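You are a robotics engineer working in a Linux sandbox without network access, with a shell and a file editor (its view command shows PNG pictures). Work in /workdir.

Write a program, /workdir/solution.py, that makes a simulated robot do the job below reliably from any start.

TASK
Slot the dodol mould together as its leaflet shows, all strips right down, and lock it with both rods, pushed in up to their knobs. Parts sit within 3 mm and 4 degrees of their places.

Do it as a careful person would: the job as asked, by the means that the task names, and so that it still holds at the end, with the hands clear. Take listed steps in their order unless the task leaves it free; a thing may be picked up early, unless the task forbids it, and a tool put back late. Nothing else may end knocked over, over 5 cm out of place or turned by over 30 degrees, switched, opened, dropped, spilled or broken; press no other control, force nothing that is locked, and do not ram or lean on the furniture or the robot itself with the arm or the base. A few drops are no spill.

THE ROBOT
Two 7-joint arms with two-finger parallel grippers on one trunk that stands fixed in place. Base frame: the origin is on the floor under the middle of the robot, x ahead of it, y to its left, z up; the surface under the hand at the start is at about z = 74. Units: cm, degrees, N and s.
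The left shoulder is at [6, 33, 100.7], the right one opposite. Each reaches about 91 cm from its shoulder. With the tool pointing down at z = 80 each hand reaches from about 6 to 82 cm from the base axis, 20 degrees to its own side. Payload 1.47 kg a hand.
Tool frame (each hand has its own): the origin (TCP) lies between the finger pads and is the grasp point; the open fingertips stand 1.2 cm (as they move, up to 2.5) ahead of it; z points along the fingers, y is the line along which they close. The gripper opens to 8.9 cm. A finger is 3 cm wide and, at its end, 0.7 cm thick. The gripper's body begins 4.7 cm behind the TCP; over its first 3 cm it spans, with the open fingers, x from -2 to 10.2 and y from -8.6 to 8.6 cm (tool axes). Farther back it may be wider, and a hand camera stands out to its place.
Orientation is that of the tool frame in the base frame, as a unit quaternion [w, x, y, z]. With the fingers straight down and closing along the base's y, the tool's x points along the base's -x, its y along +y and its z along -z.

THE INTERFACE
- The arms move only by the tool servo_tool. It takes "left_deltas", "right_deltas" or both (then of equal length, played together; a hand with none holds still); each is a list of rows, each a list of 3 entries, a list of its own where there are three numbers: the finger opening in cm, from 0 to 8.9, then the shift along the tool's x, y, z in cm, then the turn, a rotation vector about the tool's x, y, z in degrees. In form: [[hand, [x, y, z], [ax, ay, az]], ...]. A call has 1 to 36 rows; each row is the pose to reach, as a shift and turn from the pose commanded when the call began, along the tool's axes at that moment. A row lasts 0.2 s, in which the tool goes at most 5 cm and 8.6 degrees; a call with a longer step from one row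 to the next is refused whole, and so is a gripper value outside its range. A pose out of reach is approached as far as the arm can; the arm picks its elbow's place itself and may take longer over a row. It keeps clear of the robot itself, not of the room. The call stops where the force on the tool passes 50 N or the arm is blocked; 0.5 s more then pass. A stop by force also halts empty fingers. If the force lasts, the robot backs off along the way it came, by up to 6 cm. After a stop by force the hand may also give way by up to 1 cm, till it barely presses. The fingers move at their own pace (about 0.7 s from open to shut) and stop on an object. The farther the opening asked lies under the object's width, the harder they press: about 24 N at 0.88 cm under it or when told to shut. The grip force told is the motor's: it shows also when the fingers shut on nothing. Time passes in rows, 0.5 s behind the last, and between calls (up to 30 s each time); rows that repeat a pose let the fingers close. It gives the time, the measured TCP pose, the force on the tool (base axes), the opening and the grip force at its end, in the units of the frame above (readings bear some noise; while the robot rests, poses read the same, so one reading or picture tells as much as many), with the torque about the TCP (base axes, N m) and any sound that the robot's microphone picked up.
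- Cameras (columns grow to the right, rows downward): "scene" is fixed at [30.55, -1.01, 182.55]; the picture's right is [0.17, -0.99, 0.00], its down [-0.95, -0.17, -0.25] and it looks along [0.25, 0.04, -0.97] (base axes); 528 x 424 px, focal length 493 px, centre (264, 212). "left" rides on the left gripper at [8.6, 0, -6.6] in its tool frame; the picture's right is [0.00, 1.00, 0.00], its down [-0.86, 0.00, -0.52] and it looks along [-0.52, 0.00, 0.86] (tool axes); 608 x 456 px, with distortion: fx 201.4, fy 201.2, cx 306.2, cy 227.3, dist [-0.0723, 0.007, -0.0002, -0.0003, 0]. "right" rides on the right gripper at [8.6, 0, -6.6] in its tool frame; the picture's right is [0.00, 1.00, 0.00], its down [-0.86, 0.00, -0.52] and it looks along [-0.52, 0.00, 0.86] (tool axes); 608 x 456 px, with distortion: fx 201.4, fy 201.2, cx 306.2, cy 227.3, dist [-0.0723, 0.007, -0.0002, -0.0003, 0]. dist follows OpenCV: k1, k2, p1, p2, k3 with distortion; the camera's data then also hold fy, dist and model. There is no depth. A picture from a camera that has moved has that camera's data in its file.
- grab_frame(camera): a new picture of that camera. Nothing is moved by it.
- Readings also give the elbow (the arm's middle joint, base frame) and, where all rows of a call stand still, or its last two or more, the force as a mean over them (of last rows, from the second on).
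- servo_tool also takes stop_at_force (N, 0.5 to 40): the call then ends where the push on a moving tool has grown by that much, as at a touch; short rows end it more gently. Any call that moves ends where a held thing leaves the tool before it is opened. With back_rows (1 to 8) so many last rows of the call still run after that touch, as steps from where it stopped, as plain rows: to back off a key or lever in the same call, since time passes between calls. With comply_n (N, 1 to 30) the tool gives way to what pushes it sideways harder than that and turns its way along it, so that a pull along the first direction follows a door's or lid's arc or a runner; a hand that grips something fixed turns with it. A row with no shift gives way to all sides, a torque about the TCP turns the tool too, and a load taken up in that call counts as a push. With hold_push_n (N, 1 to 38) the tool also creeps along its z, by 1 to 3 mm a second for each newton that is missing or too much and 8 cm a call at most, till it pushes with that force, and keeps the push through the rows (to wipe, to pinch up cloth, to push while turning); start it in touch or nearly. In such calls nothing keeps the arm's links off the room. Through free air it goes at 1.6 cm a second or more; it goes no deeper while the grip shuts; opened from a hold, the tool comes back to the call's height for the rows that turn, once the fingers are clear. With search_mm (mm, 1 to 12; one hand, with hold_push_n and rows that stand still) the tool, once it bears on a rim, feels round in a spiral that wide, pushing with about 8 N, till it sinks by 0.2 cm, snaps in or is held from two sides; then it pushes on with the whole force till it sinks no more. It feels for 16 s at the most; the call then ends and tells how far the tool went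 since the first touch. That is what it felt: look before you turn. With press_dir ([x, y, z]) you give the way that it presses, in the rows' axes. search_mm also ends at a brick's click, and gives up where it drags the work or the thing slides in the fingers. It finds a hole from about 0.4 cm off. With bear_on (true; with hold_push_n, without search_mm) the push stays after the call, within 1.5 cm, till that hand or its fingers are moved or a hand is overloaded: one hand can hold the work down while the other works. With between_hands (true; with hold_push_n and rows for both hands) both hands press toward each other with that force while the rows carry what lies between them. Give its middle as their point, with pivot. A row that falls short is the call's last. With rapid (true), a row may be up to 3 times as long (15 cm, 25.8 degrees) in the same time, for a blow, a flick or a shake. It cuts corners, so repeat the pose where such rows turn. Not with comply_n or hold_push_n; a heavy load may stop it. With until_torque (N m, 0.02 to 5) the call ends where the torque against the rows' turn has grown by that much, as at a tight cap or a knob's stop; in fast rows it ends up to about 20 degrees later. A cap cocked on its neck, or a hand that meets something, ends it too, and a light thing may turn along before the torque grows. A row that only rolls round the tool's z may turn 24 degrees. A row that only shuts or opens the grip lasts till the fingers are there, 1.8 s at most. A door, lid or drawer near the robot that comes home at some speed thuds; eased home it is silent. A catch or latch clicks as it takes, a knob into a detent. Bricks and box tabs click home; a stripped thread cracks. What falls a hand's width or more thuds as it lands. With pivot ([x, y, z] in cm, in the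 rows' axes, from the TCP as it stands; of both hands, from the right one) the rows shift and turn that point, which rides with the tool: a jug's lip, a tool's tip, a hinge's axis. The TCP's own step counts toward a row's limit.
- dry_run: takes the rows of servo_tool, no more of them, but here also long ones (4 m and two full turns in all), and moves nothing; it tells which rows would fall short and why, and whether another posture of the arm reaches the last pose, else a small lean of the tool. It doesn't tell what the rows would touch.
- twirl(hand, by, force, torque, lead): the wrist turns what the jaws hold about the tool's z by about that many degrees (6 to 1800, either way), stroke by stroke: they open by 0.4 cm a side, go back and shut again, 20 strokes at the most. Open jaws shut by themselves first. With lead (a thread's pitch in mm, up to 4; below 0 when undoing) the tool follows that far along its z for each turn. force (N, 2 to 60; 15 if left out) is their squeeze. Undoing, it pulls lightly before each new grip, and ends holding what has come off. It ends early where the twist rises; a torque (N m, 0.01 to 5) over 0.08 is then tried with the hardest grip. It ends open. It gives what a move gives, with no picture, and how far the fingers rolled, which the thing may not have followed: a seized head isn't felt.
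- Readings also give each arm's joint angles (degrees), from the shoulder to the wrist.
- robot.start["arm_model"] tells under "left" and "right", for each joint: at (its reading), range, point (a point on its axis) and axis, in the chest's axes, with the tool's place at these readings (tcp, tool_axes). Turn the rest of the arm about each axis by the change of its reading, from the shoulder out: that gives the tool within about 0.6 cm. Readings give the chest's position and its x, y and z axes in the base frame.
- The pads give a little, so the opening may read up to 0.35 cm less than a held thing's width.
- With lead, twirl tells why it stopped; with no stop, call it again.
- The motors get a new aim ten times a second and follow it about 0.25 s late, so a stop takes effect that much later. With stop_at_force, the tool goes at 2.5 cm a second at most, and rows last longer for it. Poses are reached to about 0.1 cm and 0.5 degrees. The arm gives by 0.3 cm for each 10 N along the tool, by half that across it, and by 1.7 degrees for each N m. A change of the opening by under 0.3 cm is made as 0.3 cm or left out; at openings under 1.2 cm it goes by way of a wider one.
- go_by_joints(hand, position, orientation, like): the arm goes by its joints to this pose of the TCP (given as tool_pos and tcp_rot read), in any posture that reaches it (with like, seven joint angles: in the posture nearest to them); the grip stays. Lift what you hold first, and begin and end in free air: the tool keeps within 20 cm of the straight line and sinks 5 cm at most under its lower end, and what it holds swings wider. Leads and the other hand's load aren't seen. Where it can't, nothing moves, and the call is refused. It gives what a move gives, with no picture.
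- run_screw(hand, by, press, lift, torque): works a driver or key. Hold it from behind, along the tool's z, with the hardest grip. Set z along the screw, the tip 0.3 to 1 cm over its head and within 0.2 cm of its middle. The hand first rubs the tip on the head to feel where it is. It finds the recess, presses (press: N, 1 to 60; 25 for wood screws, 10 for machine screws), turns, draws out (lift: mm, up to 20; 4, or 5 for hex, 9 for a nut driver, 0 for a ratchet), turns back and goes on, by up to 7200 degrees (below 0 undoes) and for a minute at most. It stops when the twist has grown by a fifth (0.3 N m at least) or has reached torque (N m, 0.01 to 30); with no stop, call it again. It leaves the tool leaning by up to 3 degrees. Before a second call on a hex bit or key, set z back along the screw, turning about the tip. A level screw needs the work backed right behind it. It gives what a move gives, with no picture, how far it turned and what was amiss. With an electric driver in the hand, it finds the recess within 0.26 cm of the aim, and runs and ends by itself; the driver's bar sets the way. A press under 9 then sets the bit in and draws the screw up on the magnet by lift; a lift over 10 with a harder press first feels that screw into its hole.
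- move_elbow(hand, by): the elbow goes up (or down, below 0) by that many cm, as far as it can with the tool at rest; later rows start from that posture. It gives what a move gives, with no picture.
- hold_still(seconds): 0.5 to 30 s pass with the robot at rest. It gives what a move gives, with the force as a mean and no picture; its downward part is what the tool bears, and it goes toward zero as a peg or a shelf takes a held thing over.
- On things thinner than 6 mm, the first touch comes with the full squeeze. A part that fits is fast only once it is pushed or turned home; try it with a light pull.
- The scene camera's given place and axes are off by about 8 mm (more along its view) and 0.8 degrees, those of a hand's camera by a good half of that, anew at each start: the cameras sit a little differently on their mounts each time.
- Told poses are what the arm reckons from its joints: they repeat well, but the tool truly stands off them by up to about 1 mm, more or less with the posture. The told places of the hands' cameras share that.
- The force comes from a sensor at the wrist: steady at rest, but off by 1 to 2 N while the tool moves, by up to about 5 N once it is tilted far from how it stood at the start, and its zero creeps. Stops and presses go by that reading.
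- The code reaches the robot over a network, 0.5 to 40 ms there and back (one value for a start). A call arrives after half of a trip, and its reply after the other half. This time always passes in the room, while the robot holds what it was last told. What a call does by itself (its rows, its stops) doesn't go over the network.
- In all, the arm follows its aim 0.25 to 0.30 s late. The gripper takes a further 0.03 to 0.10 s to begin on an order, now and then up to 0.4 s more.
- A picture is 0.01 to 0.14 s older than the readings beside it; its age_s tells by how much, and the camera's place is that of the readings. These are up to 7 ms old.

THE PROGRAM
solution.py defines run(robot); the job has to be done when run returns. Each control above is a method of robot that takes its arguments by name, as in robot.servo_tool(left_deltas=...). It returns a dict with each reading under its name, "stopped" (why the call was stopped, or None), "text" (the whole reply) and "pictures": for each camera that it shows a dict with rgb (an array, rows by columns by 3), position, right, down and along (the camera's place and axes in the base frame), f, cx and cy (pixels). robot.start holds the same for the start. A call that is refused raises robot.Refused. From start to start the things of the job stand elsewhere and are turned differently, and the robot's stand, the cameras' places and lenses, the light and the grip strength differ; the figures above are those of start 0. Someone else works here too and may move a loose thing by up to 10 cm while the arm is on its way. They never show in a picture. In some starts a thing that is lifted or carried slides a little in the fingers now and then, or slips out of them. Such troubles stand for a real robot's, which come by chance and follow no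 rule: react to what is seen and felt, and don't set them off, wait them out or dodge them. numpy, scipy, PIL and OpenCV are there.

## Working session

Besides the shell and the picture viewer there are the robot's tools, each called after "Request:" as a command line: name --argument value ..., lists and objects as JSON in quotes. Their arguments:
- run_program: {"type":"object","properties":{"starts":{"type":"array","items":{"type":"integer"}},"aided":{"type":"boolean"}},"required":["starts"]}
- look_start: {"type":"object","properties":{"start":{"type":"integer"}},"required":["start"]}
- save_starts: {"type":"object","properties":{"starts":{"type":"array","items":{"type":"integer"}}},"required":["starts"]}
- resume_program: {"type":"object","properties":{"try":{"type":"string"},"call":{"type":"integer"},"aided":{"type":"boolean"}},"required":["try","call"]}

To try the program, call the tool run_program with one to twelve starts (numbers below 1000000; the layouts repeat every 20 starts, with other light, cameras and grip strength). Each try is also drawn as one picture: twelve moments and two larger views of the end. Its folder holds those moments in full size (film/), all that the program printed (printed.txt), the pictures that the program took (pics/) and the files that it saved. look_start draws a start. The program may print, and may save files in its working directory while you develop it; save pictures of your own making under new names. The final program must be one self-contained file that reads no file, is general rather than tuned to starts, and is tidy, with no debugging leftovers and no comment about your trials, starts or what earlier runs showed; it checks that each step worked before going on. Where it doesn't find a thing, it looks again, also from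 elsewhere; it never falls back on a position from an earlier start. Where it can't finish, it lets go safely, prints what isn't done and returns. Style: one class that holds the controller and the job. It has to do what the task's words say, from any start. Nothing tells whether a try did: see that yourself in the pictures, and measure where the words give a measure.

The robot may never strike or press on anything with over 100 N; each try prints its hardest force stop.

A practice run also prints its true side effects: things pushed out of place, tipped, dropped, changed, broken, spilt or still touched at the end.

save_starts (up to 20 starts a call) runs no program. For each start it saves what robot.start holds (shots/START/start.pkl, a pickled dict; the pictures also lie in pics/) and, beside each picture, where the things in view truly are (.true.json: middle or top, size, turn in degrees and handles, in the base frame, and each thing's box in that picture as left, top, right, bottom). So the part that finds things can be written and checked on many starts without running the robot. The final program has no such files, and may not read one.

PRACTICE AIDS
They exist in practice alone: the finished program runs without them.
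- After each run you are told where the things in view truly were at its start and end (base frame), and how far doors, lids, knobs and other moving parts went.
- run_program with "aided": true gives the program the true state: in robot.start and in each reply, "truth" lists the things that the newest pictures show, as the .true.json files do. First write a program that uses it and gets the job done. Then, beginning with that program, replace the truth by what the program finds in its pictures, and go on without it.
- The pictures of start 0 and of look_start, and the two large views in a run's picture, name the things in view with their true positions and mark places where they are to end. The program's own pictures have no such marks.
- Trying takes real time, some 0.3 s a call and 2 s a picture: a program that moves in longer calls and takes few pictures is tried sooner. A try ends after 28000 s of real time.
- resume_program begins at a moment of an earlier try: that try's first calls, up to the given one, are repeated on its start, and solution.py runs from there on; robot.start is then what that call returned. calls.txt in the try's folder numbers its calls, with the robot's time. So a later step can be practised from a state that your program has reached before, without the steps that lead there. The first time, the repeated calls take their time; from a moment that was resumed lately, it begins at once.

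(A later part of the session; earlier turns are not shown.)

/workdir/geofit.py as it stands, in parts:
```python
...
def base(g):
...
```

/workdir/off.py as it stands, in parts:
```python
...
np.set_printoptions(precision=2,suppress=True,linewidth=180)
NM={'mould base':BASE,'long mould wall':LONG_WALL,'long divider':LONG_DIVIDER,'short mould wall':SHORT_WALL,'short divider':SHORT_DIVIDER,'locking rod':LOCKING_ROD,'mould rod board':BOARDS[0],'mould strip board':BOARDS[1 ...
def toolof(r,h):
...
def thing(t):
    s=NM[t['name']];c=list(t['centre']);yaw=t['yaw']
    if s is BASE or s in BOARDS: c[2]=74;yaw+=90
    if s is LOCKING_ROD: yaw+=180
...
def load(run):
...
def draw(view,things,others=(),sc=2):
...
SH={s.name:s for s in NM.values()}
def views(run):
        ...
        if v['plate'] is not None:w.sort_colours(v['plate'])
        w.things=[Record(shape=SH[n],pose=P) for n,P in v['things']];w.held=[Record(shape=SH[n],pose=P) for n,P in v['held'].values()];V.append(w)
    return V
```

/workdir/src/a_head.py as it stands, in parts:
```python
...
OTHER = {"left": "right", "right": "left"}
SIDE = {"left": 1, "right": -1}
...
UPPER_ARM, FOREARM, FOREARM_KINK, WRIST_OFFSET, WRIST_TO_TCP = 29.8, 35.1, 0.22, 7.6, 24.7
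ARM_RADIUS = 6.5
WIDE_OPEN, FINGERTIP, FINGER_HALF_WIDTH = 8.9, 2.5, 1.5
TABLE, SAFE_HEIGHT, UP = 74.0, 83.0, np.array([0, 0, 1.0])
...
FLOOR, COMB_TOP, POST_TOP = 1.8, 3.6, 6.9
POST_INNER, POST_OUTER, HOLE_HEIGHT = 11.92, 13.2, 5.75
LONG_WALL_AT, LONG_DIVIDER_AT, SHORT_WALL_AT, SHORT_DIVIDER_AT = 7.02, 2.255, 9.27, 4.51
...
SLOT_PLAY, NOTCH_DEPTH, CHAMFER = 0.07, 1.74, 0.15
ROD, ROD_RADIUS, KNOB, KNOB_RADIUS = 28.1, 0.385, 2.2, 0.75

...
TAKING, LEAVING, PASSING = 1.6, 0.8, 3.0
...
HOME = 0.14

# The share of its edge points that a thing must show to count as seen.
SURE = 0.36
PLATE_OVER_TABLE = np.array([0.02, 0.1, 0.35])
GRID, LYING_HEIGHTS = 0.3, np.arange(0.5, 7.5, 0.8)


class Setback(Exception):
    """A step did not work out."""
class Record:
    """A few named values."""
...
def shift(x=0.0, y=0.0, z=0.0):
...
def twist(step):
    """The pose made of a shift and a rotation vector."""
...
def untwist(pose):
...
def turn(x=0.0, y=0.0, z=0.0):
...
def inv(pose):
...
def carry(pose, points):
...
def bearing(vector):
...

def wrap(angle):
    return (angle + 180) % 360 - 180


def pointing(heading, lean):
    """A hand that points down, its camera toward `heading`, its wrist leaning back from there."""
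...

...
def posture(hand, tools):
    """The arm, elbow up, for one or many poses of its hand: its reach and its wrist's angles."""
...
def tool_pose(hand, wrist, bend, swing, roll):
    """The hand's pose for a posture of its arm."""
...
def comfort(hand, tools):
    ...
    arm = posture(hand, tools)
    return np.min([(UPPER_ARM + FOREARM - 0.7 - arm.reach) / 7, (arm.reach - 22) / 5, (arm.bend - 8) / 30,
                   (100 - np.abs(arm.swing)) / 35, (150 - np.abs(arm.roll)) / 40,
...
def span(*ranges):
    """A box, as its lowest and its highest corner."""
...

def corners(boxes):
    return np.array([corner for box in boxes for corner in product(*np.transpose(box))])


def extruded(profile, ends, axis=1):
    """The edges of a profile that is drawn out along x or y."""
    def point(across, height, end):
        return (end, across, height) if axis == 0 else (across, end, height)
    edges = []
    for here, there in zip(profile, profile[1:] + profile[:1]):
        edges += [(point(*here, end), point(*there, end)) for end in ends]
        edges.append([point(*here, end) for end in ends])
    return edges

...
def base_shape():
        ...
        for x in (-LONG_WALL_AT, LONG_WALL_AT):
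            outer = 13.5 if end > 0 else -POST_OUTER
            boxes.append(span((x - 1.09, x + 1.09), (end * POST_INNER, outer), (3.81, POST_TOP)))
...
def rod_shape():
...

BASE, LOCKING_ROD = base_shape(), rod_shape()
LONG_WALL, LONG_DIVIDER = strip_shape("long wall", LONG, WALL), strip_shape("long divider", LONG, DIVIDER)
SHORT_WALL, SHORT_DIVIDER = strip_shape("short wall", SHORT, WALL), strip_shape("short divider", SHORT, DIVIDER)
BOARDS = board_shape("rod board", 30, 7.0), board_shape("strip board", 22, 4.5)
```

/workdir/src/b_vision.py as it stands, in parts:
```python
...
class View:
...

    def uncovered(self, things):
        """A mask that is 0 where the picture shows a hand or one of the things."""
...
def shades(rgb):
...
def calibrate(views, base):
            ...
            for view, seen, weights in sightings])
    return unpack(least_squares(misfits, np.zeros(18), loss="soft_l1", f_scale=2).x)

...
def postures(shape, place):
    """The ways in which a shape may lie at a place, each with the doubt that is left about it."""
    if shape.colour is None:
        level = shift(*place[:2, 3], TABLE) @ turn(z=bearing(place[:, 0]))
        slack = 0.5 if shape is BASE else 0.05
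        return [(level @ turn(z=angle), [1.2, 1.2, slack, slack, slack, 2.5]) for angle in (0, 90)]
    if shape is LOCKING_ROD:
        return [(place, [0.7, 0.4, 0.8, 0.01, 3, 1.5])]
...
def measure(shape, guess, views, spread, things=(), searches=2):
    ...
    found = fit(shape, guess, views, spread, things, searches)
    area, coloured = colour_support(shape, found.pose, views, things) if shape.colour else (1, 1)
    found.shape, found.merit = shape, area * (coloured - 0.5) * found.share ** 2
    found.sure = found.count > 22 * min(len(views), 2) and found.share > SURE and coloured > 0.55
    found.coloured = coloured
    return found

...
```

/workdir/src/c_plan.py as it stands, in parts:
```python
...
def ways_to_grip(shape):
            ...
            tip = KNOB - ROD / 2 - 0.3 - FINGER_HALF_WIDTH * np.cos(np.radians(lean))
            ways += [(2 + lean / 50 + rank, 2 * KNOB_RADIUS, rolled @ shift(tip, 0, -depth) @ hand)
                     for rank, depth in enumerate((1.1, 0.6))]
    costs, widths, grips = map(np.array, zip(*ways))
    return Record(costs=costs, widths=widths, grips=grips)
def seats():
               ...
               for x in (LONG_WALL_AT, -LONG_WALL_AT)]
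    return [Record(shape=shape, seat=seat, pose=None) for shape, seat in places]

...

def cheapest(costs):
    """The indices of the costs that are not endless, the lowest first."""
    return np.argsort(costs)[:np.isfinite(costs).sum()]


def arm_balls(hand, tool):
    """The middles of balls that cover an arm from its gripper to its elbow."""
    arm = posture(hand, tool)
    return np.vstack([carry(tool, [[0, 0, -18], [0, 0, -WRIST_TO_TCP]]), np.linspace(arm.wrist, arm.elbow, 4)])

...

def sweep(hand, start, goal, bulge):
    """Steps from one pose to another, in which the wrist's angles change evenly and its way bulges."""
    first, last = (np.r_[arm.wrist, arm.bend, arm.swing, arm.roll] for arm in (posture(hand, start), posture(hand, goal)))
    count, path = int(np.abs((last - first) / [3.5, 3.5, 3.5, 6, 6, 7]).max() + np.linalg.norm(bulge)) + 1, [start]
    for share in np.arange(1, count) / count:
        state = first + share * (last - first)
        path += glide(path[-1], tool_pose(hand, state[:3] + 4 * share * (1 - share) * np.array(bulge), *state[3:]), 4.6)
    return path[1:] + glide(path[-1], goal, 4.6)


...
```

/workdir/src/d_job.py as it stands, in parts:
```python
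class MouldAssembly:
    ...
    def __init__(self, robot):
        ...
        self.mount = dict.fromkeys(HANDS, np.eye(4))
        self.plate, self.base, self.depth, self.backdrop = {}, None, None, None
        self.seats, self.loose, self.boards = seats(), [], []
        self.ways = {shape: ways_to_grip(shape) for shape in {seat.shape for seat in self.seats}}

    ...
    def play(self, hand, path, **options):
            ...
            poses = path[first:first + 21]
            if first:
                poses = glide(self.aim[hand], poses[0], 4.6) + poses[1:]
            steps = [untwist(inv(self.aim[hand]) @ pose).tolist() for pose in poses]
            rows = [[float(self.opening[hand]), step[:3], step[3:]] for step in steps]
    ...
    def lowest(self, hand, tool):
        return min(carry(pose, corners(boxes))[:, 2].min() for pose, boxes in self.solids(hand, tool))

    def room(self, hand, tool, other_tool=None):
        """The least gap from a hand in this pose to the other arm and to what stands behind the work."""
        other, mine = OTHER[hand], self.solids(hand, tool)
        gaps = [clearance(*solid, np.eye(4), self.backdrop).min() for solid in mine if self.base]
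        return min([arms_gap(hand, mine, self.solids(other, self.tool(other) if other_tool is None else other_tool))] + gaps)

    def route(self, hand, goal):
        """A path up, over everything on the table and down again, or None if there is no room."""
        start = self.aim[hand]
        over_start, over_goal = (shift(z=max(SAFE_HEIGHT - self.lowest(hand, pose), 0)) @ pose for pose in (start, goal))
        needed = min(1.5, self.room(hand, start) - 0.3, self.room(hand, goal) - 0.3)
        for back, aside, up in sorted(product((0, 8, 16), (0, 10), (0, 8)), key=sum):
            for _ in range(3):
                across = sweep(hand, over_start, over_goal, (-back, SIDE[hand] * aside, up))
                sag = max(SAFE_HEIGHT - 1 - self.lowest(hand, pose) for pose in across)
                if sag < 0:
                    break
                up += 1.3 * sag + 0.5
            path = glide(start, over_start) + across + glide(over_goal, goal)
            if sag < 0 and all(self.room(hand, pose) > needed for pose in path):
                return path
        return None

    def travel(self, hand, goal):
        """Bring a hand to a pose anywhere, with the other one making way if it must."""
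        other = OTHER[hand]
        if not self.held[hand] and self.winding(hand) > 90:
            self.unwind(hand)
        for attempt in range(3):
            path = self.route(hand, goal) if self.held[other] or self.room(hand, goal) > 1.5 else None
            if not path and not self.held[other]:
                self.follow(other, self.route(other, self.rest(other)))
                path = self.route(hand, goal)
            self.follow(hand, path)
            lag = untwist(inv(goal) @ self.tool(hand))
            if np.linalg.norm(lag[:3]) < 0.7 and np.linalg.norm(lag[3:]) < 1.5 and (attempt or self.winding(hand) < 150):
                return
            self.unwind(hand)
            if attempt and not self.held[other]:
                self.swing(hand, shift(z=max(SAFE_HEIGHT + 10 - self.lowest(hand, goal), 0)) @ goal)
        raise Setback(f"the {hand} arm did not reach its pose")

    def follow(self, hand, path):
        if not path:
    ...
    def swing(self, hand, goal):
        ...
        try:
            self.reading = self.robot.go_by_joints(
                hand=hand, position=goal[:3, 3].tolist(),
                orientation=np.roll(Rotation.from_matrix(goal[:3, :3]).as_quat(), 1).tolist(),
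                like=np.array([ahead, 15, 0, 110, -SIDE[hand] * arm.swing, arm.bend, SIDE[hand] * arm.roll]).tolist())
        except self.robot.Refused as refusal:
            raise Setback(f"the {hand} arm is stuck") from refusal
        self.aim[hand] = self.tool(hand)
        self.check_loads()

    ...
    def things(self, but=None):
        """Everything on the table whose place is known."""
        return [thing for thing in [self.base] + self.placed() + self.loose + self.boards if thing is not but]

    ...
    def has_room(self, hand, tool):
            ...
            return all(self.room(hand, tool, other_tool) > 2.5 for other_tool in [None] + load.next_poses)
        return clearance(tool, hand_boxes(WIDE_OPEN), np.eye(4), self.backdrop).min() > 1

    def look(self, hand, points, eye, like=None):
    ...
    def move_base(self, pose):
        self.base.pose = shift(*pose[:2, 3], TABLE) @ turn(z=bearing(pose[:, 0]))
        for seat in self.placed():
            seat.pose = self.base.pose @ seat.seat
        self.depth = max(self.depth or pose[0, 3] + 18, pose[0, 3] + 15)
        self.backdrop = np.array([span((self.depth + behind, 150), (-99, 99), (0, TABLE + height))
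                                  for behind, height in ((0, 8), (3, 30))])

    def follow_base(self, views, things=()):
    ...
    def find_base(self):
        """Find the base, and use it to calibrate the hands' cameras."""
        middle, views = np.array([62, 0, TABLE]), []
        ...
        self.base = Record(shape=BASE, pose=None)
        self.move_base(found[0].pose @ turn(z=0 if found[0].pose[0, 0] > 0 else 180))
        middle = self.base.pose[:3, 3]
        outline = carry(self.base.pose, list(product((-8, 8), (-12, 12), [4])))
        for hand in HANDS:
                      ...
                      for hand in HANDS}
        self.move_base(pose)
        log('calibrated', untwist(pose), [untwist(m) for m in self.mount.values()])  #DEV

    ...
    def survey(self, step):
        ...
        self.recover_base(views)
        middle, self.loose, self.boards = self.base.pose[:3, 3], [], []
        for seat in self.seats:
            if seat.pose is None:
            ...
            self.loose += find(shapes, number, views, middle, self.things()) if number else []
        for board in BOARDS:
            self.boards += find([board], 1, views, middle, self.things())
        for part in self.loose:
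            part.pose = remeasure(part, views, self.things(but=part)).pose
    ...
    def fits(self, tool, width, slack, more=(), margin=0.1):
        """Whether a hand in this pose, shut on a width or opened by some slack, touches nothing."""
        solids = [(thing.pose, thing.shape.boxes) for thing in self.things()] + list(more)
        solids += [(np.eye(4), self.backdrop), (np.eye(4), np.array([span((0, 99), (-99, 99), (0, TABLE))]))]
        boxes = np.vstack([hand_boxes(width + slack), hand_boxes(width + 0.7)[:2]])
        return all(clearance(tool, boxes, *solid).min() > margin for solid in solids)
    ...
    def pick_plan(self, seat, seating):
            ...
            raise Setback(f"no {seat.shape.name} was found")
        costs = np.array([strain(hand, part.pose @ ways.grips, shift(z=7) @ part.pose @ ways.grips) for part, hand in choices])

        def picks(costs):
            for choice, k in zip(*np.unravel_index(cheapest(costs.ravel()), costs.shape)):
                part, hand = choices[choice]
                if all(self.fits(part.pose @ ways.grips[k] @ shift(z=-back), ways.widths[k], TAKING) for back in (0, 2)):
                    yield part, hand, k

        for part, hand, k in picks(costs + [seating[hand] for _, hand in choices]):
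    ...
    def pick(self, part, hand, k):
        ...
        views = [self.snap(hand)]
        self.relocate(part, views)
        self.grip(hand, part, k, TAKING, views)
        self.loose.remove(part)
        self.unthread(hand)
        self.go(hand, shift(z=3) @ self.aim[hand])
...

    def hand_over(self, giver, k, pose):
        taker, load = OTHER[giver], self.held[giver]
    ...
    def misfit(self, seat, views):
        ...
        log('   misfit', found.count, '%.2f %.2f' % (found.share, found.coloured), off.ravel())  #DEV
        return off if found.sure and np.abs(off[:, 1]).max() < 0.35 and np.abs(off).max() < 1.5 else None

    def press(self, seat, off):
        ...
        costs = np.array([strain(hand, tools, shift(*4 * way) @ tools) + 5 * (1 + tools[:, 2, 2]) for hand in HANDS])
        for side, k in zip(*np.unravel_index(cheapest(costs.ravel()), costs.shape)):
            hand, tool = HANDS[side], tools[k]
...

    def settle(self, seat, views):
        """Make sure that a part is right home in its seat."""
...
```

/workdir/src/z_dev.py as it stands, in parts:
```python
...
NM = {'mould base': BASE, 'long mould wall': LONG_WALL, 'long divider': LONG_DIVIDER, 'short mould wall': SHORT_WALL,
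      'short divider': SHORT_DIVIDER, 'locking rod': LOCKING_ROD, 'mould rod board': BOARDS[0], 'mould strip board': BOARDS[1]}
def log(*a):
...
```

View /workdir/tmp/a.png

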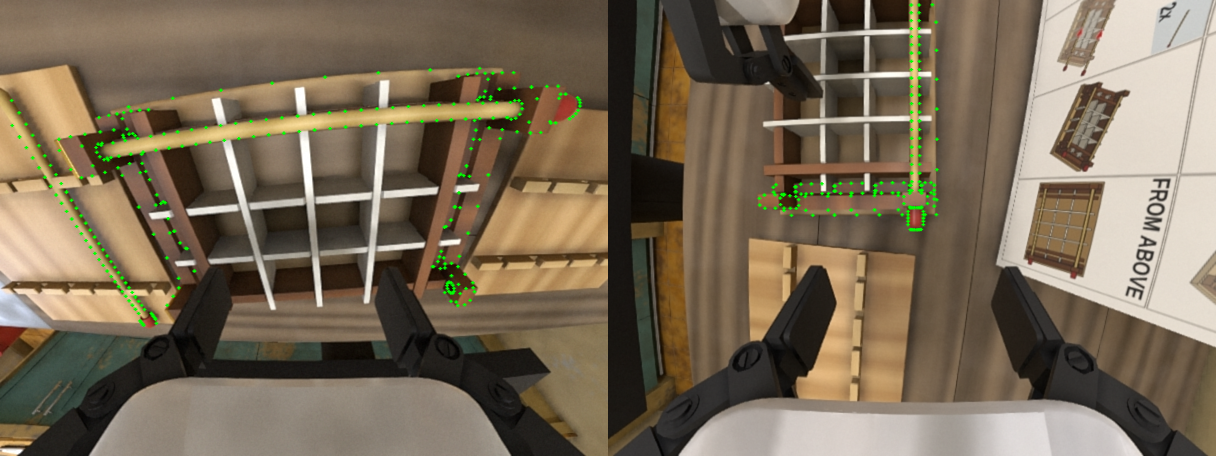

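```bash
cd /workdir && cat > t11.py <<'EOF'
from off import *
V=views('016_start5')
ims=[]
for i in (49,47,44,56,57):
    v=V[i];b=[t for t in v.things if t.shape is BASE][0]
    print(i,[(t['name'],t['centre'],t['size'],t['yaw']) for t in v.d['truth'] if t['name'] in('locking rod','mould base')])
    u=v.project(carry(b.pose,[[7.02,-13.5,5.75]]))[0][0].astype(int)
    im=draw(v,v.held+[t for t in v.things if t.shape in (BASE,LOCKING_ROD)],v.things,sc=6)
    raw=cv2.resize(v.lens['rgb'][...,::-1],None,fx=6,fy=6,interpolation=cv2.INTER_CUBIC)
    x,y=max(u[0]-25,0)*6,max(u[1]-35,0)*6
    ims.append(np.vstack([raw[y:y+420,x:x+300],im[y:y+420,x:x+300]]))
cv2.imwrite('tmp/a.png',np.hstack([cv2.resize(i,(300,840)) for i in ims]))
EOF
python3 t11.py
```

```text
49 [('mould base', [60.4, 13.4, 77.5], [28.0, 19.0, 6.9], -84.0), ('locking rod', [56.5, 36.2, 75.6], [28.1, 1.5, 1.5], -177.0), ('locking rod', [67.5, 13.0, 79.6], [28.1, 1.5, 1.5], -84.0)]
47 [('mould base', [60.4, 13.4, 77.5], [28.0, 19.0, 6.9], -84.0), ('locking rod', [56.5, 36.2, 75.6], [28.1, 1.5, 1.5], -177.0), ('locking rod', [67.7, 10.8, 79.7], [28.1, 1.5, 1.5], -84.0)]
44 [('mould base', [60.4, 13.4, 77.5], [28.0, 19.0, 6.9], -84.0), ('locking rod', [56.5, 36.2, 75.6], [28.1, 1.5, 1.5], -177.0), ('locking rod', [67.7, 10.7, 80.0], [28.1, 1.5, 1.5], -84.0)]
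56 [('mould base', [60.4, 13.4, 77.5], [28.0, 19.0, 6.9], -84.0), ('locking rod', [56.7, 36.3, 75.6], [28.1, 1.5, 1.5], -177.0), ('locking rod', [67.5, 13.0, 79.6], [28.1, 1.5, 1.5], -84.0)]
57 [('mould base', [60.4, 13.4, 77.5], [28.0, 19.0, 6.9], -84.0), ('locking rod', [56.7, 36.3, 75.6], [28.1, 1.5, 1.5], -177.0), ('locking rod', [67.5, 13.0, 79.6], [28.1, 1.5, 1.5], -84.0)]
```

View /workdir/tmp/a.png

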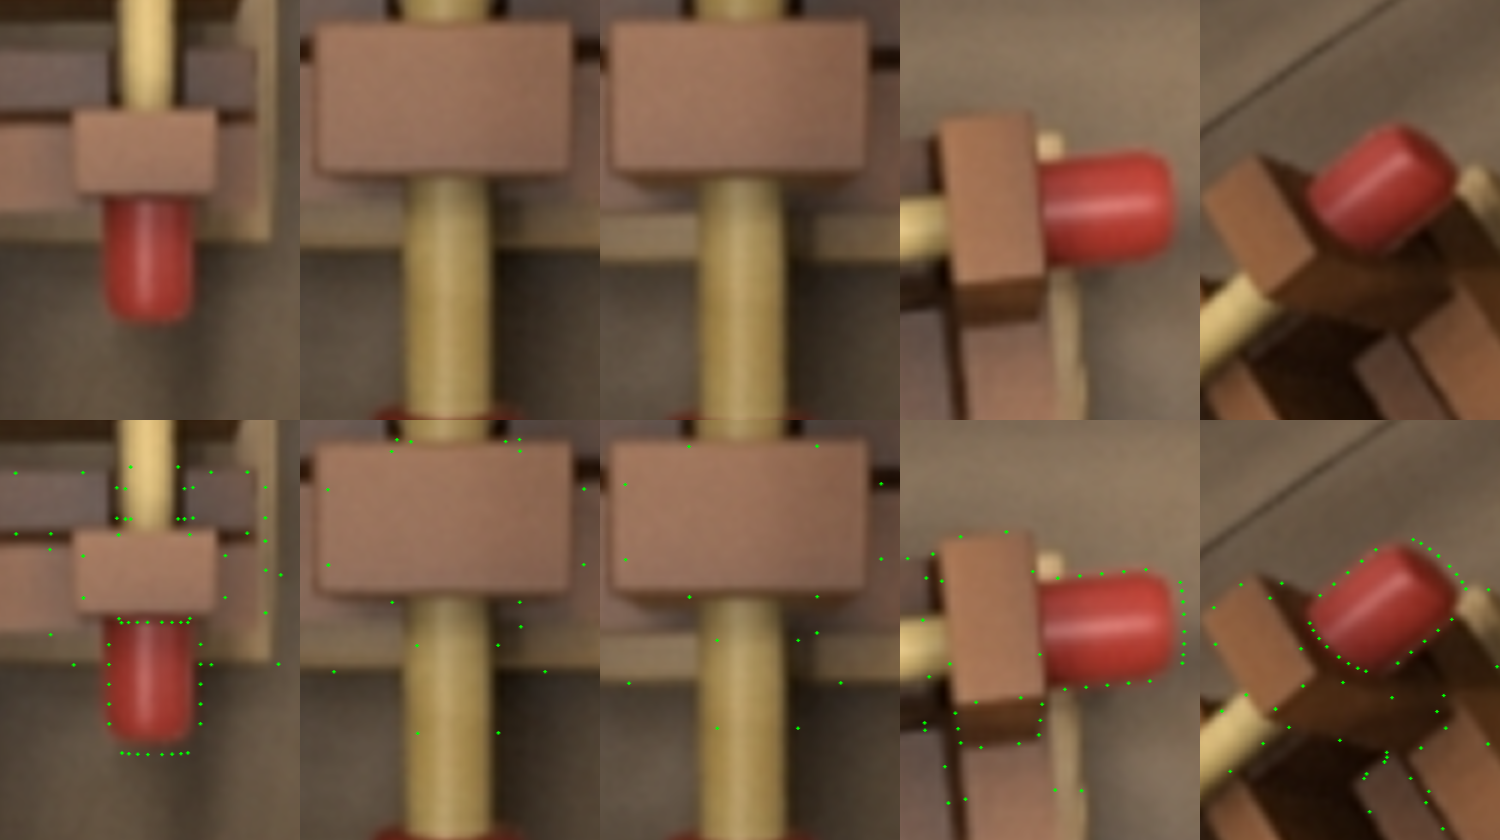

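```bash
cd /workdir && sed -i 's/28.1, 0.385, 2.2, 0.75/28.1, 0.385, 2.0, 0.75/' src/a_head.py && cat > t12.py <<'EOF'
from off import *
exec(open('src/d_job.py').read())
log=lambda *a:None
S=pickle.load(open('shots/5/start.pkl','rb'))
j=MouldAssembly(Record(start=S));j.base=Record(shape=BASE,pose=None);j.move_base(shift(60.42,13.4,74)@turn(z=5.6))
pose=twist(np.array([54.42,6.7,92,21.7,52.38,126.46]));grip=twist(np.array([-13.65,1.38,-.24,80,0,0]))
T={'right':pose@grip,'left':j.rest('left')}
j.tool=lambda h:T[h];j.aim=dict(T)
j.held['right']=Record(shape=LOCKING_ROD,place=inv(grip),width=1.5,gap=1.48,next_poses=[])
seat=j.seats[-1]
c,p=j.seatings('right',seat,grip[None],[1.5],0);print(c)
goal=shift(z=3)@j.base.pose@p[0]@way_in(LOCKING_ROD)@grip
for nm,g in (('start',T['right']),('goal',goal),('rest',j.rest('right'))):
    a=posture('right',g);print(nm,g[:3,3],a.wrist,a.bend,a.swing,a.roll,j.room('right',g),j.lowest('right',g))
for g in goal,j.rest('right'):
  print(j.route('right',g) is None)
  for b in (0,0,0),(-8,0,0),(-16,-10,8):
    P=sweep('right',T['right'],shift(z=max(SAFE_HEIGHT-j.lowest('right',g),0))@g,b)
    print(b,np.array([j.room('right',p) for p in P]).round(0),np.array([j.lowest('right',p) for p in P]).round(0))
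EOF
python3 t12.py
```

```text
[0.15]
start [63.26 -3.76 92.81] [ 47.4  -12.11 111.42] 14.949469690413379 96.9417114623171 -134.41216237125147 15.073818251006585 89.96371684161193
goal [ 57.57 -29.48  84.15] [ 49.99 -30.   108.85] 46.288064482127524 4.069190192587166e-16 91.69815940844967 15.036245102395462 81.65071026179692
rest [ 54. -47.  98.] [ 46.7  -44.87 122.7 ] 66.35705071186575 -1.8192635574966983e-15 76.26020470831195 13.186588982044256 95.5
True
(0, 0, 0) [15. 14. 13. 13. 13. 13. 13. 13. 13. 12. 12. 12. 12. 12. 12. 13. 13. 13. 13. 13. 13. 13. 12. 13. 11.  9.  7.  6.  4.  2.  1.  0.  1. -0. -2. -3. -4. -5. -6. -6. -7. -7. -7. -8.
 -8. -7. -7. -7. -6. -6. -5. -4. -3. -2. -0.  1.  3.  4.  6.  8.  9.  9. 11. 13. 14. 15. 15. 15. 15.] [89. 87. 85. 82. 81. 79. 78. 77. 76. 75. 74. 74. 73. 73. 73. 72. 72. 72. 73. 73. 73. 74. 74. 75. 76. 76. 77. 78. 79. 80. 81. 82. 83. 84. 85. 86. 87. 88. 88. 88. 87. 87. 87. 87.
 86. 86. 86. 86. 85. 85. 85. 85. 85. 85. 84. 84. 84. 84. 84. 84. 84. 84. 83. 83. 83. 83. 83. 83. 83.]
(-8, 0, 0) [15. 14. 13. 14. 14. 15. 15. 16. 16. 17. 17. 18. 19. 20. 20. 20. 18. 19. 16. 13. 11.  9.  6.  4.  4.  4.  3.  2.  2.  1.  1.  2.  2.  3.  5.  6.  8.  9. 10. 12. 14. 16. 17. 17.
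 15.] [89. 87. 85. 83. 81. 79. 77. 76. 74. 73. 73. 72. 72. 72. 73. 73. 74. 75. 76. 77. 79. 80. 82. 83. 84. 86. 86. 86. 86. 85. 85. 85. 85. 84. 84. 84. 84. 84. 83. 83. 83. 83. 83. 83.
 83.]
(-16, -10, 8) [15. 15. 14. 14. 14. 15. 16. 17. 18. 19. 19. 20. 21. 22. 22. 23. 23. 24. 24. 25. 24. 22. 20. 19. 18. 18. 17. 15. 14. 12. 11. 10.  9.  8.  7.  6.  6.  5.  4.  4.  4.  4.  4.  5.
  6.  7.  8.  9. 11. 12. 14. 14. 16. 18. 17. 17. 15.] [89. 88. 86. 84. 82. 81. 80. 79. 79. 78. 78. 77. 77. 78. 78. 78. 79. 80. 81. 82. 84. 85. 87. 89. 90. 92. 94. 96. 97. 99. 99. 99. 98. 98. 97. 97. 96. 96. 95. 94. 94. 93. 93. 92.
 91. 91. 90. 89. 88. 88. 87. 86. 86. 85. 84. 84. 83.]
False
(0, 0, 0) [15. 14. 14. 13. 13. 13. 13. 13. 13. 13. 13. 13. 13. 13. 13. 13. 13. 13. 13. 13. 13. 13. 14. 13. 12. 10.  8.  7.  5.  5.  5.  4.  3.  1.  0. -1. -2. -3. -3. -4. -5. -5. -5. -5.
 -4. -4. -4. -3. -3. -3. -1.  1.  4.  7. 10. 13.] [89. 87. 85. 83. 81. 80. 79. 78. 77. 77. 76. 76. 75. 75. 75. 75. 75. 75. 76. 76. 77. 77. 78. 79. 80. 81. 82. 83. 84. 85. 86. 88. 89. 90. 91. 92. 94. 95. 95. 95. 95. 95. 95. 95.
 95. 95. 95. 95. 95. 95. 95. 95. 95. 95. 95. 96.]
(-8, 0, 0) [15. 14. 14. 14. 14. 15. 16. 16. 17. 17. 18. 19. 20. 20. 21. 21. 21. 20. 17. 15. 12. 10. 10.  9.  8.  6.  5.  4.  3.  2.  2.  1.  1.  2.  2.  3.  4.  5.  6.  8.  9. 11. 13.] [89. 87. 85. 83. 82. 80. 78. 77. 76. 75. 75. 75. 75. 75. 76. 77. 78. 79. 81. 82. 84. 86. 88. 90. 92. 93. 95. 95. 95. 95. 94. 94. 94. 94. 94. 94. 94. 94. 95. 95. 95. 95. 96.]
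(-16, -10, 8) [15. 15. 14. 14. 14. 15. 16. 17. 18. 19. 20. 20. 21. 21. 22. 22. 23. 23. 24. 25. 24. 22. 23. 23. 22. 21. 20. 19. 18. 17. 16. 16. 16. 16. 15. 14. 14. 14. 14. 13. 12. 12. 11. 10.
  8.  7.  6.  5.  5.  6.  7.  8. 10. 12. 13.] [ 90.  88.  86.  84.  83.  82.  81.  81.  80.  80.  80.  80.  80.  81.  81.  82.  83.  84.  86.  87.  89.  91.  93.  95.  97.  99. 101. 103. 105. 107. 108. 108. 107. 107. 106.
 106. 105. 105. 104. 104. 103. 103. 102. 102. 101. 100. 100.  99.  99.  98.  98.  97.  97.  96.  96.]
```

```bash
cd /workdir && cp -r src tmp/src_ctx3a && cat > t13.py <<'EOF'
from off import *
for run in ('013_start16','014_start16','015_start16','015_start5','016_start5'):
    V=views(run)
    first=[i for i,v in enumerate(V) if v.d['plate'] is not None][0]
    base=V[first].things[0].pose;mount={v.hand:v.d['mount'] for v in V[first:]};plate={v.hand:v.d['plate'] for v in V[first:]}
    W=V[first-6:first]
    for v in W: v.pose=v.told@mount[v.hand];v.sort_colours(plate[v.hand])
    out=[]
    for a in (0,180):
        P=base@turn(z=a)
        pts=carry(P,[(s*7.02+d,13.36,6.9) for s in(-1,1) for d in (-.6,0,.6)]+[(s*7.02+d,13.52,z) for s in(-1,1) for d in (-.6,0,.6) for z in (5,6.2)])
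        pts=carry(P,[(s*7.02+d,13.36,6.9) for s in(-1,1) for d in (-.6,0,.6)])
        row=[]
        for v in W:
            ok=v.sees(pts)
            if ok.any():
                px=v.project(pts[ok])[0][None]
                row.append(np.r_[np.mean(shades(sample(v.image,px)[0])-plate[v.hand],0),sample(v.colours['yellow'],px).mean(),sample(v.colours['tan'],px).mean()])
        print(run,a,np.mean(row,0),np.array(row)[:,3])
EOF
python3 t13.py
```

```text
Traceback (most recent call last):
  File "/workdir/t13.py", line 4, in <module>
    first=[i for i,v in enumerate(V) if v.d['plate'] is not None][0]
          ~~~~~~~~~~~~~~~~~~~~~~~~~~~~~~~~~~~~~~~~~~~~~~~~~~~~~~~^^^
IndexError: list index out of range
```

```bash
cd /workdir && sed -i "s/('013_start16','014_start16','015_start16','015_start5','016_start5')/('014_start16','015_start16','015_start5','016_start5')/" t13.py && python3 t13.py
```

```text
014_start16 0 [ 0.07  0.43 -0.25  1.    0.51] [1. 1. 1. 1.]
014_start16 180 [ 0.05 -0.02 -0.44  0.    0.59] [0.   0.02 0.   0.   0.  ]
015_start16 0 [ 0.07  0.43 -0.25  1.    0.48] [1. 1. 1. 1.]
015_start16 180 [ 0.05 -0.02 -0.43  0.    0.57] [0.   0.02 0.   0.   0.  ]
015_start5 0 [ 0.07  0.37 -0.2   0.99  0.67] [1.   1.   0.97 1.   1.  ]
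015_start5 180 [ 0.05 -0.04 -0.51  0.    0.49] [0. 0. 0. 0. 0. 0.]
016_start5 0 [0.11 0.52 0.25 1.   0.28] [1. 1. 1. 1. 1. 1.]
016_start5 180 [0.07 0.07 0.01 0.07 0.66] [0.38 0.02 0.   0.   0.01 0.02]
```

```bash
cd /workdir && python3 - <<'EOF'
import re
def sub(path, old, new, count=1):
    s=open(path).read()
    assert s.count(old)>=1, (path, old)
    open(path,'w').write(s.replace(old,new,count))
A,B,C,D,Z='src/a_head.py','src/b_vision.py','src/c_plan.py','src/d_job.py','src/z_dev.py'
# --- boards out
s=open(A).read()
s=re.sub(r'def board_shape.*?\n\n\n','',s,flags=re.S,count=1)
s=s.replace('\nBOARDS = board_shape("rod board", 30, 7.0), board_shape("strip board", 22, 4.5)','')
s=s.replace('''POST_INNER, POST_OUTER, HOLE_HEIGHT = 11.92, 13.2, 5.75''','''POST_INNER, POST_OUTER, CAP_OUTER, HOLE_HEIGHT = 11.92, 13.2, 13.5, 5.75''').replace('outer = 13.5 if','outer = CAP_OUTER if')
s=s.replace('''ARM_RADIUS = 6.5
''','''ARM_RADIUS, FULL_REACH = 6.5, 64.2
''').replace('(UPPER_ARM + FOREARM - 0.7 - arm.reach)','(FULL_REACH - arm.reach)')
s=s.replace('''# The share of its edge points that a thing must show to count as seen.
SURE = 0.36
PLATE_OVER_TABLE = np.array([0.02, 0.1, 0.35])
GRID, LYING_HEIGHTS = 0.3, np.arange(0.5, 7.5, 0.8)
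''','''# How many setbacks in a row are borne, and how many in all.
PATIENCE, MOST_SETBACKS = 7, 30

# The share of its edge points that a thing must show to count as seen.
SURE = 0.36

# The base plate's shade against the table's, and the grid on which things are sought.
PLATE_OVER_TABLE = np.array([0.02, 0.1, 0.35])
GRID, LYING_HEIGHTS = 0.3, np.arange(0.5, 7.5, 0.8)
''')
open(A,'w').write(s)
sub(B,'''    if shape.colour is None:
        level = shift(*place[:2, 3], TABLE) @ turn(z=bearing(place[:, 0]))
        slack = 0.5 if shape is BASE else 0.05
        return [(level @ turn(z=angle), [1.2, 1.2, slack, slack, slack, 2.5]) for angle in (0, 90)]
''','''    if shape is BASE:
        return [(on_table(place) @ turn(z=angle), [1.2, 1.2, 0.5, 0.5, 0.5, 2.5]) for angle in (0, 90)]
''')
sub(A,'''def pointing(heading, lean):''','''def on_table(pose):
    return shift(*pose[:2, 3], TABLE) @ turn(z=bearing(pose[:, 0]))


def pointing(heading, lean):''')
sub(A,'''def wrap(angle):
    return (angle + 180) % 360 - 180


''','')
sub(B,'''    def uncovered(self, things):''','''    def amount(self, colour, points):
        """How many of these points are in sight and show a colour."""
        return sample(self.colours[colour], self.project(points)[0][None])[0] @ self.sees(points)

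    def uncovered(self, things):''')
sub(B,'''    area, coloured = colour_support(shape, found.pose, views, things) if shape.colour else (1, 1)
    found.shape, found.merit = shape, area * (coloured - 0.5) * found.share ** 2
    found.sure = found.count > 22 * min(len(views), 2) and found.share > SURE and coloured > 0.55
    found.coloured = coloured
''','''    area, found.coloured = colour_support(shape, found.pose, views, things) if shape.colour else (1, 1)
    found.shape, found.merit = shape, area * (found.coloured - 0.5) * found.share ** 2
    found.sure = found.count > 22 * min(len(views), 2) and found.share > SURE and found.coloured > 0.55
''')
sub(B,'''    return unpack(least_squares(misfits, np.zeros(18), loss="soft_l1", f_scale=2).x)''',
'''    best = least_squares(misfits, np.zeros(18), loss="soft_l1", f_scale=2)
    log('calibration', len(sightings), np.linalg.norm(best.fun[18:].reshape(-1, 6), axis=1))  #DEV
    return unpack(best.x)''')
sub(C,'''            ways += [(2 + lean / 50 + rank, 2 * KNOB_RADIUS, rolled @ shift(tip, 0, -depth) @ hand)
                     for rank, depth in enumerate((1.1, 0.6))]
''','''            ways.append((2 + lean / 50, 2 * KNOB_RADIUS, rolled @ shift(tip, 0, -1.1) @ hand))
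''')
sub(C,'Record(shape=shape, seat=seat, pose=None)','Record(shape=shape, seat=seat, pose=None, done=False)')
sub(C,'''def sweep(hand, start, goal, bulge):''','''def through(poses):
    """The longest steps that the arm takes, from the first of some poses through all the others."""
    return [step for start, goal in zip(poses, poses[1:]) for step in glide(start, goal, 4.6)]


def sweep(hand, start, goal, bulge):''')
sub(C,'''    count, path = int(np.abs((last - first) / [3.5, 3.5, 3.5, 6, 6, 7]).max() + np.linalg.norm(bulge)) + 1, [start]
    for share in np.arange(1, count) / count:
        state = first + share * (last - first)
        path += glide(path[-1], tool_pose(hand, state[:3] + 4 * share * (1 - share) * np.array(bulge), *state[3:]), 4.6)
    return path[1:] + glide(path[-1], goal, 4.6)
''','''    count = int(np.abs((last - first) / [3.5, 3.5, 3.5, 6, 6, 7]).max() + np.linalg.norm(bulge)) + 1
    states = [first + share * (last - first) + 4 * share * (1 - share) * np.r_[bulge, 0, 0, 0]
              for share in np.arange(1, count) / count]
    return through([start] + [tool_pose(hand, state[:3], *state[3:]) for state in states] + [goal])
''')
sub(C,'''def cheapest(costs):
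    """The indices of the costs that are not endless, the lowest first."""
    return np.argsort(costs)[:np.isfinite(costs).sum()]
''','''def cheapest(costs):
    """The indices of the costs that are not endless, the lowest first."""
    return np.argsort(costs)[:np.isfinite(costs).sum()]


def cheapest_pairs(costs):
    """The rows and columns of a table's costs that are not endless, the lowest first."""
    return zip(*np.unravel_index(cheapest(costs.ravel()), costs.shape))
''')
sub(A,'''def corners(boxes):
    return np.array([corner for box in boxes for corner in product(*np.transpose(box))])
''','''def corners(boxes):
    return np.array([corner for box in boxes for corner in product(*np.transpose(box))])


def underside(pose, boxes):
    """The height of the lowest point of some boxes."""
    return pose[2, 3] + (boxes * pose[2, :3]).min(1).sum(1).min()


def slab(height):
    """All that lies under a height, as a pose and boxes."""
    return np.eye(4), np.array([span((0, 150), (-150, 150), (0, height))])
''')

# --- the job
sub(D,'''        self.plate, self.base, self.depth, self.backdrop = {}, None, None, None
        self.seats, self.loose, self.boards = seats(), [], []
''','''        self.plate, self.base, self.depth = {}, None, None
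        self.keep_out = np.array([TRUNK])
        self.seats, self.loose, self.tried = seats(), [], []
''')
sub(A,'''BASE, LOCKING_ROD = base_shape(), rod_shape()''','''TRUNK = span((-30, 20), (-25, 25), (0, 200))
BASE, LOCKING_ROD = base_shape(), rod_shape()''')
sub(D,'''            if first:
                poses = glide(self.aim[hand], poses[0], 4.6) + poses[1:]
''','''            if first:
                poses = through([self.aim[hand], poses[0]]) + poses[1:]
''')
sub(D,'''        return min(carry(pose, corners(boxes))[:, 2].min() for pose, boxes in self.solids(hand, tool))
''','''        return min(underside(*solid) for solid in self.solids(hand, tool))

    def raised(self, hand, tool, height=SAFE_HEIGHT):
        """A hand's pose, lifted till the hand and its load are over a height."""
        return shift(z=max(height - self.lowest(hand, tool), 0)) @ tool
''')
s=open(D).read()
a=s.index('    def room(self');b=s.index('    def follow(self, hand, path)')
s=s[:a]+'''    def room(self, hand, tool, other_tool=None):
        """The least gap from a hand in this pose to the other arm, the trunk and what stands behind the work."""
        other, mine = OTHER[hand], self.solids(hand, tool)
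        theirs = self.solids(other, self.tool(other) if other_tool is None else other_tool)
        return min(arms_gap(hand, mine, theirs), *(clearance(*solid, np.eye(4), self.keep_out).min() for solid in mine))

    def route(self, hand, goal):
        """A path up, over everything on the table and down again, or None if there is no room."""
        start = self.aim[hand]
        over_start, over_goal = self.raised(hand, start), self.raised(hand, goal)
        needed = min(1.5, self.room(hand, start) - 0.3, self.room(hand, goal) - 0.3)
        reach = max(FULL_REACH, *posture(hand, np.array([over_start, over_goal])).reach) + 0.3
        for back, aside, up in sorted(product((0, 8, 16, 24), (0, 10, 20), (0, 8)), key=sum):
            across = sweep(hand, over_start, over_goal, (-back, SIDE[hand] * aside, up))
            sags, steps = np.array([SAFE_HEIGHT - 1 - self.lowest(hand, pose) for pose in across]), np.arange(len(across))
            lifts = np.max(sags - 1.5 * np.abs(steps[:, None] - steps), axis=1).clip(0)
            across = through([over_start] + [shift(z=lift) @ pose for lift, pose in zip(lifts, across)] + [over_goal])
            path = glide(start, over_start) + across + glide(over_goal, goal)
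            if posture(hand, np.array(across)).reach.max() < reach and all(self.room(hand, pose) > needed for pose in path):
                return path
        return None

    def travel(self, hand, goal):
        """Bring a hand to a pose anywhere, with the other one making way if it must."""
        other = OTHER[hand]
        if not self.held[hand] and self.winding(hand) > 90:
            self.unwind(hand)
        for attempt in range(3):
            path = self.route(hand, goal) if self.held[other] or self.room(hand, goal) > 1.5 else None
            if not path and not self.held[other]:
                self.follow(other, self.route(other, self.rest(other)))
                path = self.route(hand, goal)
            if not path:
                self.follow(hand, self.route(hand, self.rest(hand)))
                path = self.route(hand, goal)
            self.follow(hand, path)
            lag = untwist(inv(goal) @ self.tool(hand))
            if np.linalg.norm(lag[:3]) < 0.7 and np.linalg.norm(lag[3:]) < 1.5 and (attempt or self.winding(hand) < 150):
                return
            self.unwind(hand)
            if attempt and not self.held[other]:
                self.swing(hand, self.raised(hand, goal, SAFE_HEIGHT + 10))
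        raise Setback(f"the {hand} arm did not reach its pose")

'''+s[b:]
s=s.replace('''        try:
            self.reading = self.robot.go_by_joints(
                hand=hand, position=goal[:3, 3].tolist(),
                orientation=np.roll(Rotation.from_matrix(goal[:3, :3]).as_quat(), 1).tolist(),
                like=np.array([ahead, 15, 0, 110, -SIDE[hand] * arm.swing, arm.bend, SIDE[hand] * arm.roll]).tolist())
        except self.robot.Refused as refusal:
            raise Setback(f"the {hand} arm is stuck") from refusal
''','''        self.reading = self.robot.go_by_joints(
            hand=hand, position=goal[:3, 3].tolist(),
            orientation=np.roll(Rotation.from_matrix(goal[:3, :3]).as_quat(), 1).tolist(),
            like=np.array([ahead, 15, 0, 110, -SIDE[hand] * arm.swing, arm.bend, SIDE[hand] * arm.roll]).tolist())
''')
s=s.replace(' + self.loose + self.boards if thing',' + self.loose if thing')
s=s.replace("np.eye(4), self.backdrop).min() > 1\n","np.eye(4), self.keep_out).min() > 1\n")
s=s.replace('''        self.base.pose = shift(*pose[:2, 3], TABLE) @ turn(z=bearing(pose[:, 0]))
''','''        """Take note of the base's place. The leaflet and other tall things stand behind it."""
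        self.base.pose = on_table(pose)
''')
s=s.replace('''        self.backdrop = np.array([span((self.depth + behind, 150), (-99, 99), (0, TABLE + height))
                                  for behind, height in ((0, 8), (3, 30))])
''','''        self.keep_out = np.array([TRUNK] + [span((self.depth + behind, 150), (-99, 99), (0, TABLE + height))
                                            for behind, height in ((0, 8), (3, 30))])
''')
s=s.replace('''        self.move_base(found[0].pose @ turn(z=0 if found[0].pose[0, 0] > 0 else 180))
        middle = self.base.pose[:3, 3]
''','''        self.move_base(found[0].pose)
        middle = self.base.pose[:3, 3]
''')
s=s.replace('''        self.move_base(pose)
        log('calibrated\'''','''        for view in views:
            view.sort_colours(self.plate[view.hand])
        caps = [(x + aside, (POST_OUTER + CAP_OUTER) / 2, POST_TOP)
                for x in (-LONG_WALL_AT, LONG_WALL_AT) for aside in (-0.6, 0, 0.6)]
        self.move_base(max(pose, pose @ turn(z=180),
                           key=lambda way: sum(view.amount("yellow", carry(way, caps)) for view in views)))
        log('calibrated\'''')
s=s.replace('''        """Find the base, and use it to calibrate the hands' cameras."""''','''        """Find the base, use it to calibrate the hands' cameras, and see which end bears the brass caps."""''')
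s=s.replace('''        middle, self.loose, self.boards = self.base.pose[:3, 3], [], []
''','''        middle, self.loose = self.base.pose[:3, 3], []
''')
s=s.replace('''        for board in BOARDS:
            self.boards += find([board], 1, views, middle, self.things())
''','')
s=s.replace('''        solids = [(thing.pose, thing.shape.boxes) for thing in self.things()] + list(more)
        solids += [(np.eye(4), self.backdrop), (np.eye(4), np.array([span((0, 99), (-99, 99), (0, TABLE))]))]
''','''        solids = [(thing.pose, thing.shape.boxes) for thing in self.things()]
        solids += [(np.eye(4), self.keep_out), slab(TABLE), *more]
''')
s=s.replace('''        costs = np.array([strain(hand, part.pose @ ways.grips, shift(z=7) @ part.pose @ ways.grips) for part, hand in choices])

        def picks(costs):
            for choice, k in zip(*np.unravel_index(cheapest(costs.ravel()), costs.shape)):
                part, hand = choices[choice]
                if all(self.fits(part.pose @ ways.grips[k] @ shift(z=-back), ways.widths[k], TAKING) for back in (0, 2)):
                    yield part, hand, k
''','''        tools = np.array([part.pose @ ways.grips for part, _ in choices])
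        costs = np.array([strain(hand, some, shift(z=7) @ some) for (_, hand), some in zip(choices, tools)])
        for spot in self.tried:
            costs += 0.6 * (np.linalg.norm(tools[..., :3, 3] - spot, axis=-1) < 1.2)

        def picks(costs):
            for choice, k in cheapest_pairs(costs):
                part, hand = choices[choice]
                under = [slab(underside(part.pose, part.shape.boxes) - 0.25)]
                if all(self.fits(tools[choice, k] @ shift(z=-back), ways.widths[k], TAKING, under) for back in (0, 2)):
                    yield part, hand, k
''')
s=s.replace('''        self.relocate(part, views)
        self.grip(hand, part, k, TAKING, views)
''','''        self.relocate(part, views)
        self.tried.append((part.pose @ self.ways[part.shape].grips[k])[:3, 3])
        self.grip(hand, part, k, TAKING, views)
''')
s=s.replace('''    def hand_over(self, giver, k, pose):''','''    def lay_down(self, hand):
        """Put a held part down beside the base, and let it go."""
        load, middle = self.held[hand], self.base.pose[:3, 3]
        tools = np.array([pointing(heading, lean) for heading in range(0, 360, 15) for lean in range(0, 50, 6)])
        parts = tools @ load.place
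        tools[:, :3, 3] = middle + [-3, SIDE[hand] * 31, 10] - parts[:, :3, 3]
        costs = strain(hand, tools, shift(z=-9) @ tools) + np.abs(parts[:, :3, 0]) @ [0, 3, 20]
        log('LAY DOWN', hand, costs.min())  #DEV
        self.travel(hand, tools[costs.argmin()] if np.isfinite(costs.min()) else self.rest(hand))
        self.feel(hand, shift(z=TABLE - 0.3 - self.lowest(hand, self.aim[hand])) @ self.aim[hand], 4)
        self.release(hand, TAKING)

    def hand_over(self, giver, k, pose):''')
s=s.replace('''        return off if found.sure and np.abs(off[:, 1]).max() < 0.35 and np.abs(off).max() < 1.5 else None
''','''        there = found.count > 44 and found.share > 0.42 and found.coloured > 0.3
        return off if there and np.abs(off[:, 1]).max() < 0.35 and np.abs(off).max() < 1.5 else None

    def is_home(self, seat, off):
        return off is not None and (-off[0, 0] if seat.shape is LOCKING_ROD else off[:, 2].max()) < HOME
''')
s=s.replace('''        for side, k in zip(*np.unravel_index(cheapest(costs.ravel()), costs.shape)):''','''        for side, k in cheapest_pairs(costs):''')
a=s.index('    def settle(self')
s=s[:a]+'''    def settle(self, seat, views=None):
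        """Make sure that a part is right home in its seat."""
        for attempt in range(4):
            views = self.inspect(seat) if attempt or not views else views
            self.follow_base(views)
            off = self.misfit(seat, views)
            if self.is_home(seat, off):
                seat.done = True
                return
            if off is not None and attempt:
                self.press(seat, off)
        seat.pose = None
        raise Setback(f"a {seat.shape.name} is not right in its seat")

    def install(self, seat):
        """Fetch a part, put it into its seat and let it go."""
        hand, home = self.fetch(seat)
        (self.push_in if seat.shape is LOCKING_ROD else self.slot_in)(hand, home)
        seat.pose = self.base.pose @ seat.seat
        self.release(hand, LEAVING)
        self.opening[hand] = WIDE_OPEN
        self.go(hand, shift(z=3) @ self.aim[hand])
        self.settle(seat, [self.snap(OTHER[hand]), self.snap(hand)])

    def review(self):
        """Look at the finished mould from all round, and see that every part is still home."""
        outline = carry(self.base.pose, list(product((-8, 8), (-14, 14), [5])))
        views = [self.look(hand, outline, self.base.pose[:3, 3] + np.multiply(eye, [1, SIDE[hand], 1]))
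                 for hand in HANDS for eye in ((-14, 4, 20), (-2, 15, 22))]
        self.follow_base(views)
        for seat in self.seats:
            seat.done = self.is_home(seat, self.misfit(seat, views))
        for seat in self.seats:
            if not seat.done:
                self.settle(seat)

    # ------------------------------------------------------------ the job

    def withdraw(self, lay_down):
        """Draw the hands back from the work, and if so told, lay down what they hold."""
        for hand in sorted(HANDS, key=lambda hand: bool(self.held[hand])):
            if self.held[hand]:
                self.held[hand].next_poses = []
                self.unthread(hand)
                if lay_down:
                    self.lay_down(hand)
            else:
                self.play(hand, glide(self.aim[hand], self.aim[hand] @ shift(z=-4)))
            self.travel(hand, self.rest(hand))

    def take_stock(self, step):
        """Find out how things stand. Each step looks from other places."""
        if not self.plate:
            self.find_base()
        free = [hand for hand in HANDS if not self.held[hand]]
        if len(free) == 1:
            self.recover_base(self.overlook(free[0], ((8, 3), (0, -7)), step))
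        else:
            self.survey(step)

    def assemble(self):
        """Fill the seats in their order. After a setback, draw back, look again and go on."""
        failures = 0
        for step in range(MOST_SETBACKS):
            try:
                if step:
                    self.withdraw(lay_down=failures >= 3)
                else:
                    for hand in HANDS:
                        self.swing(hand, self.rest(hand))
                self.take_stock(step)
                for seat in self.seats:
                    if not seat.done:
                        (self.install if seat.pose is None else self.settle)(seat)
                        failures = 0
                return self.review()
            except (Setback, self.robot.Refused) as setback:
                log('SETBACK', setback)  #DEV
                print("Setback:", setback)
                failures += 1
                if failures == PATIENCE:
                    break

    def run(self):
        self.assemble()
        for _ in range(3):
            try:
                self.withdraw(lay_down=True)
                break
            except (Setback, self.robot.Refused) as setback:
                log('SETBACK', setback)  #DEV
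                print("Setback:", setback)
        missing = [seat.shape.name for seat in self.seats if not seat.done]
        log('RESULT', missing)  #DEV
        print("Not in place: " + ", ".join(missing) if missing else "The mould is slotted together and locked.")


def run(robot):
    MouldAssembly(robot).run()
'''
open(D,'w').write(s)
sub(Z,", 'mould rod board': BOARDS[0], 'mould strip board': BOARDS[1]}","}")
sub('off.py',",'mould rod board':BOARDS[0],'mould strip board':BOARDS[1]}","}\nlog=lambda *a:None;DEBUG=log")
sub('off.py',"if s is BASE or s in BOARDS:","if s is BASE:")
sub('off.py',"for n,P in v['things']]","for n,P in v['things'] if n in SH]")
EOF
grep -n "backdrop\|BOARDS\|boards\|wrap(" src/*.py; ./build.sh
```

```text
1563 solution.py
```

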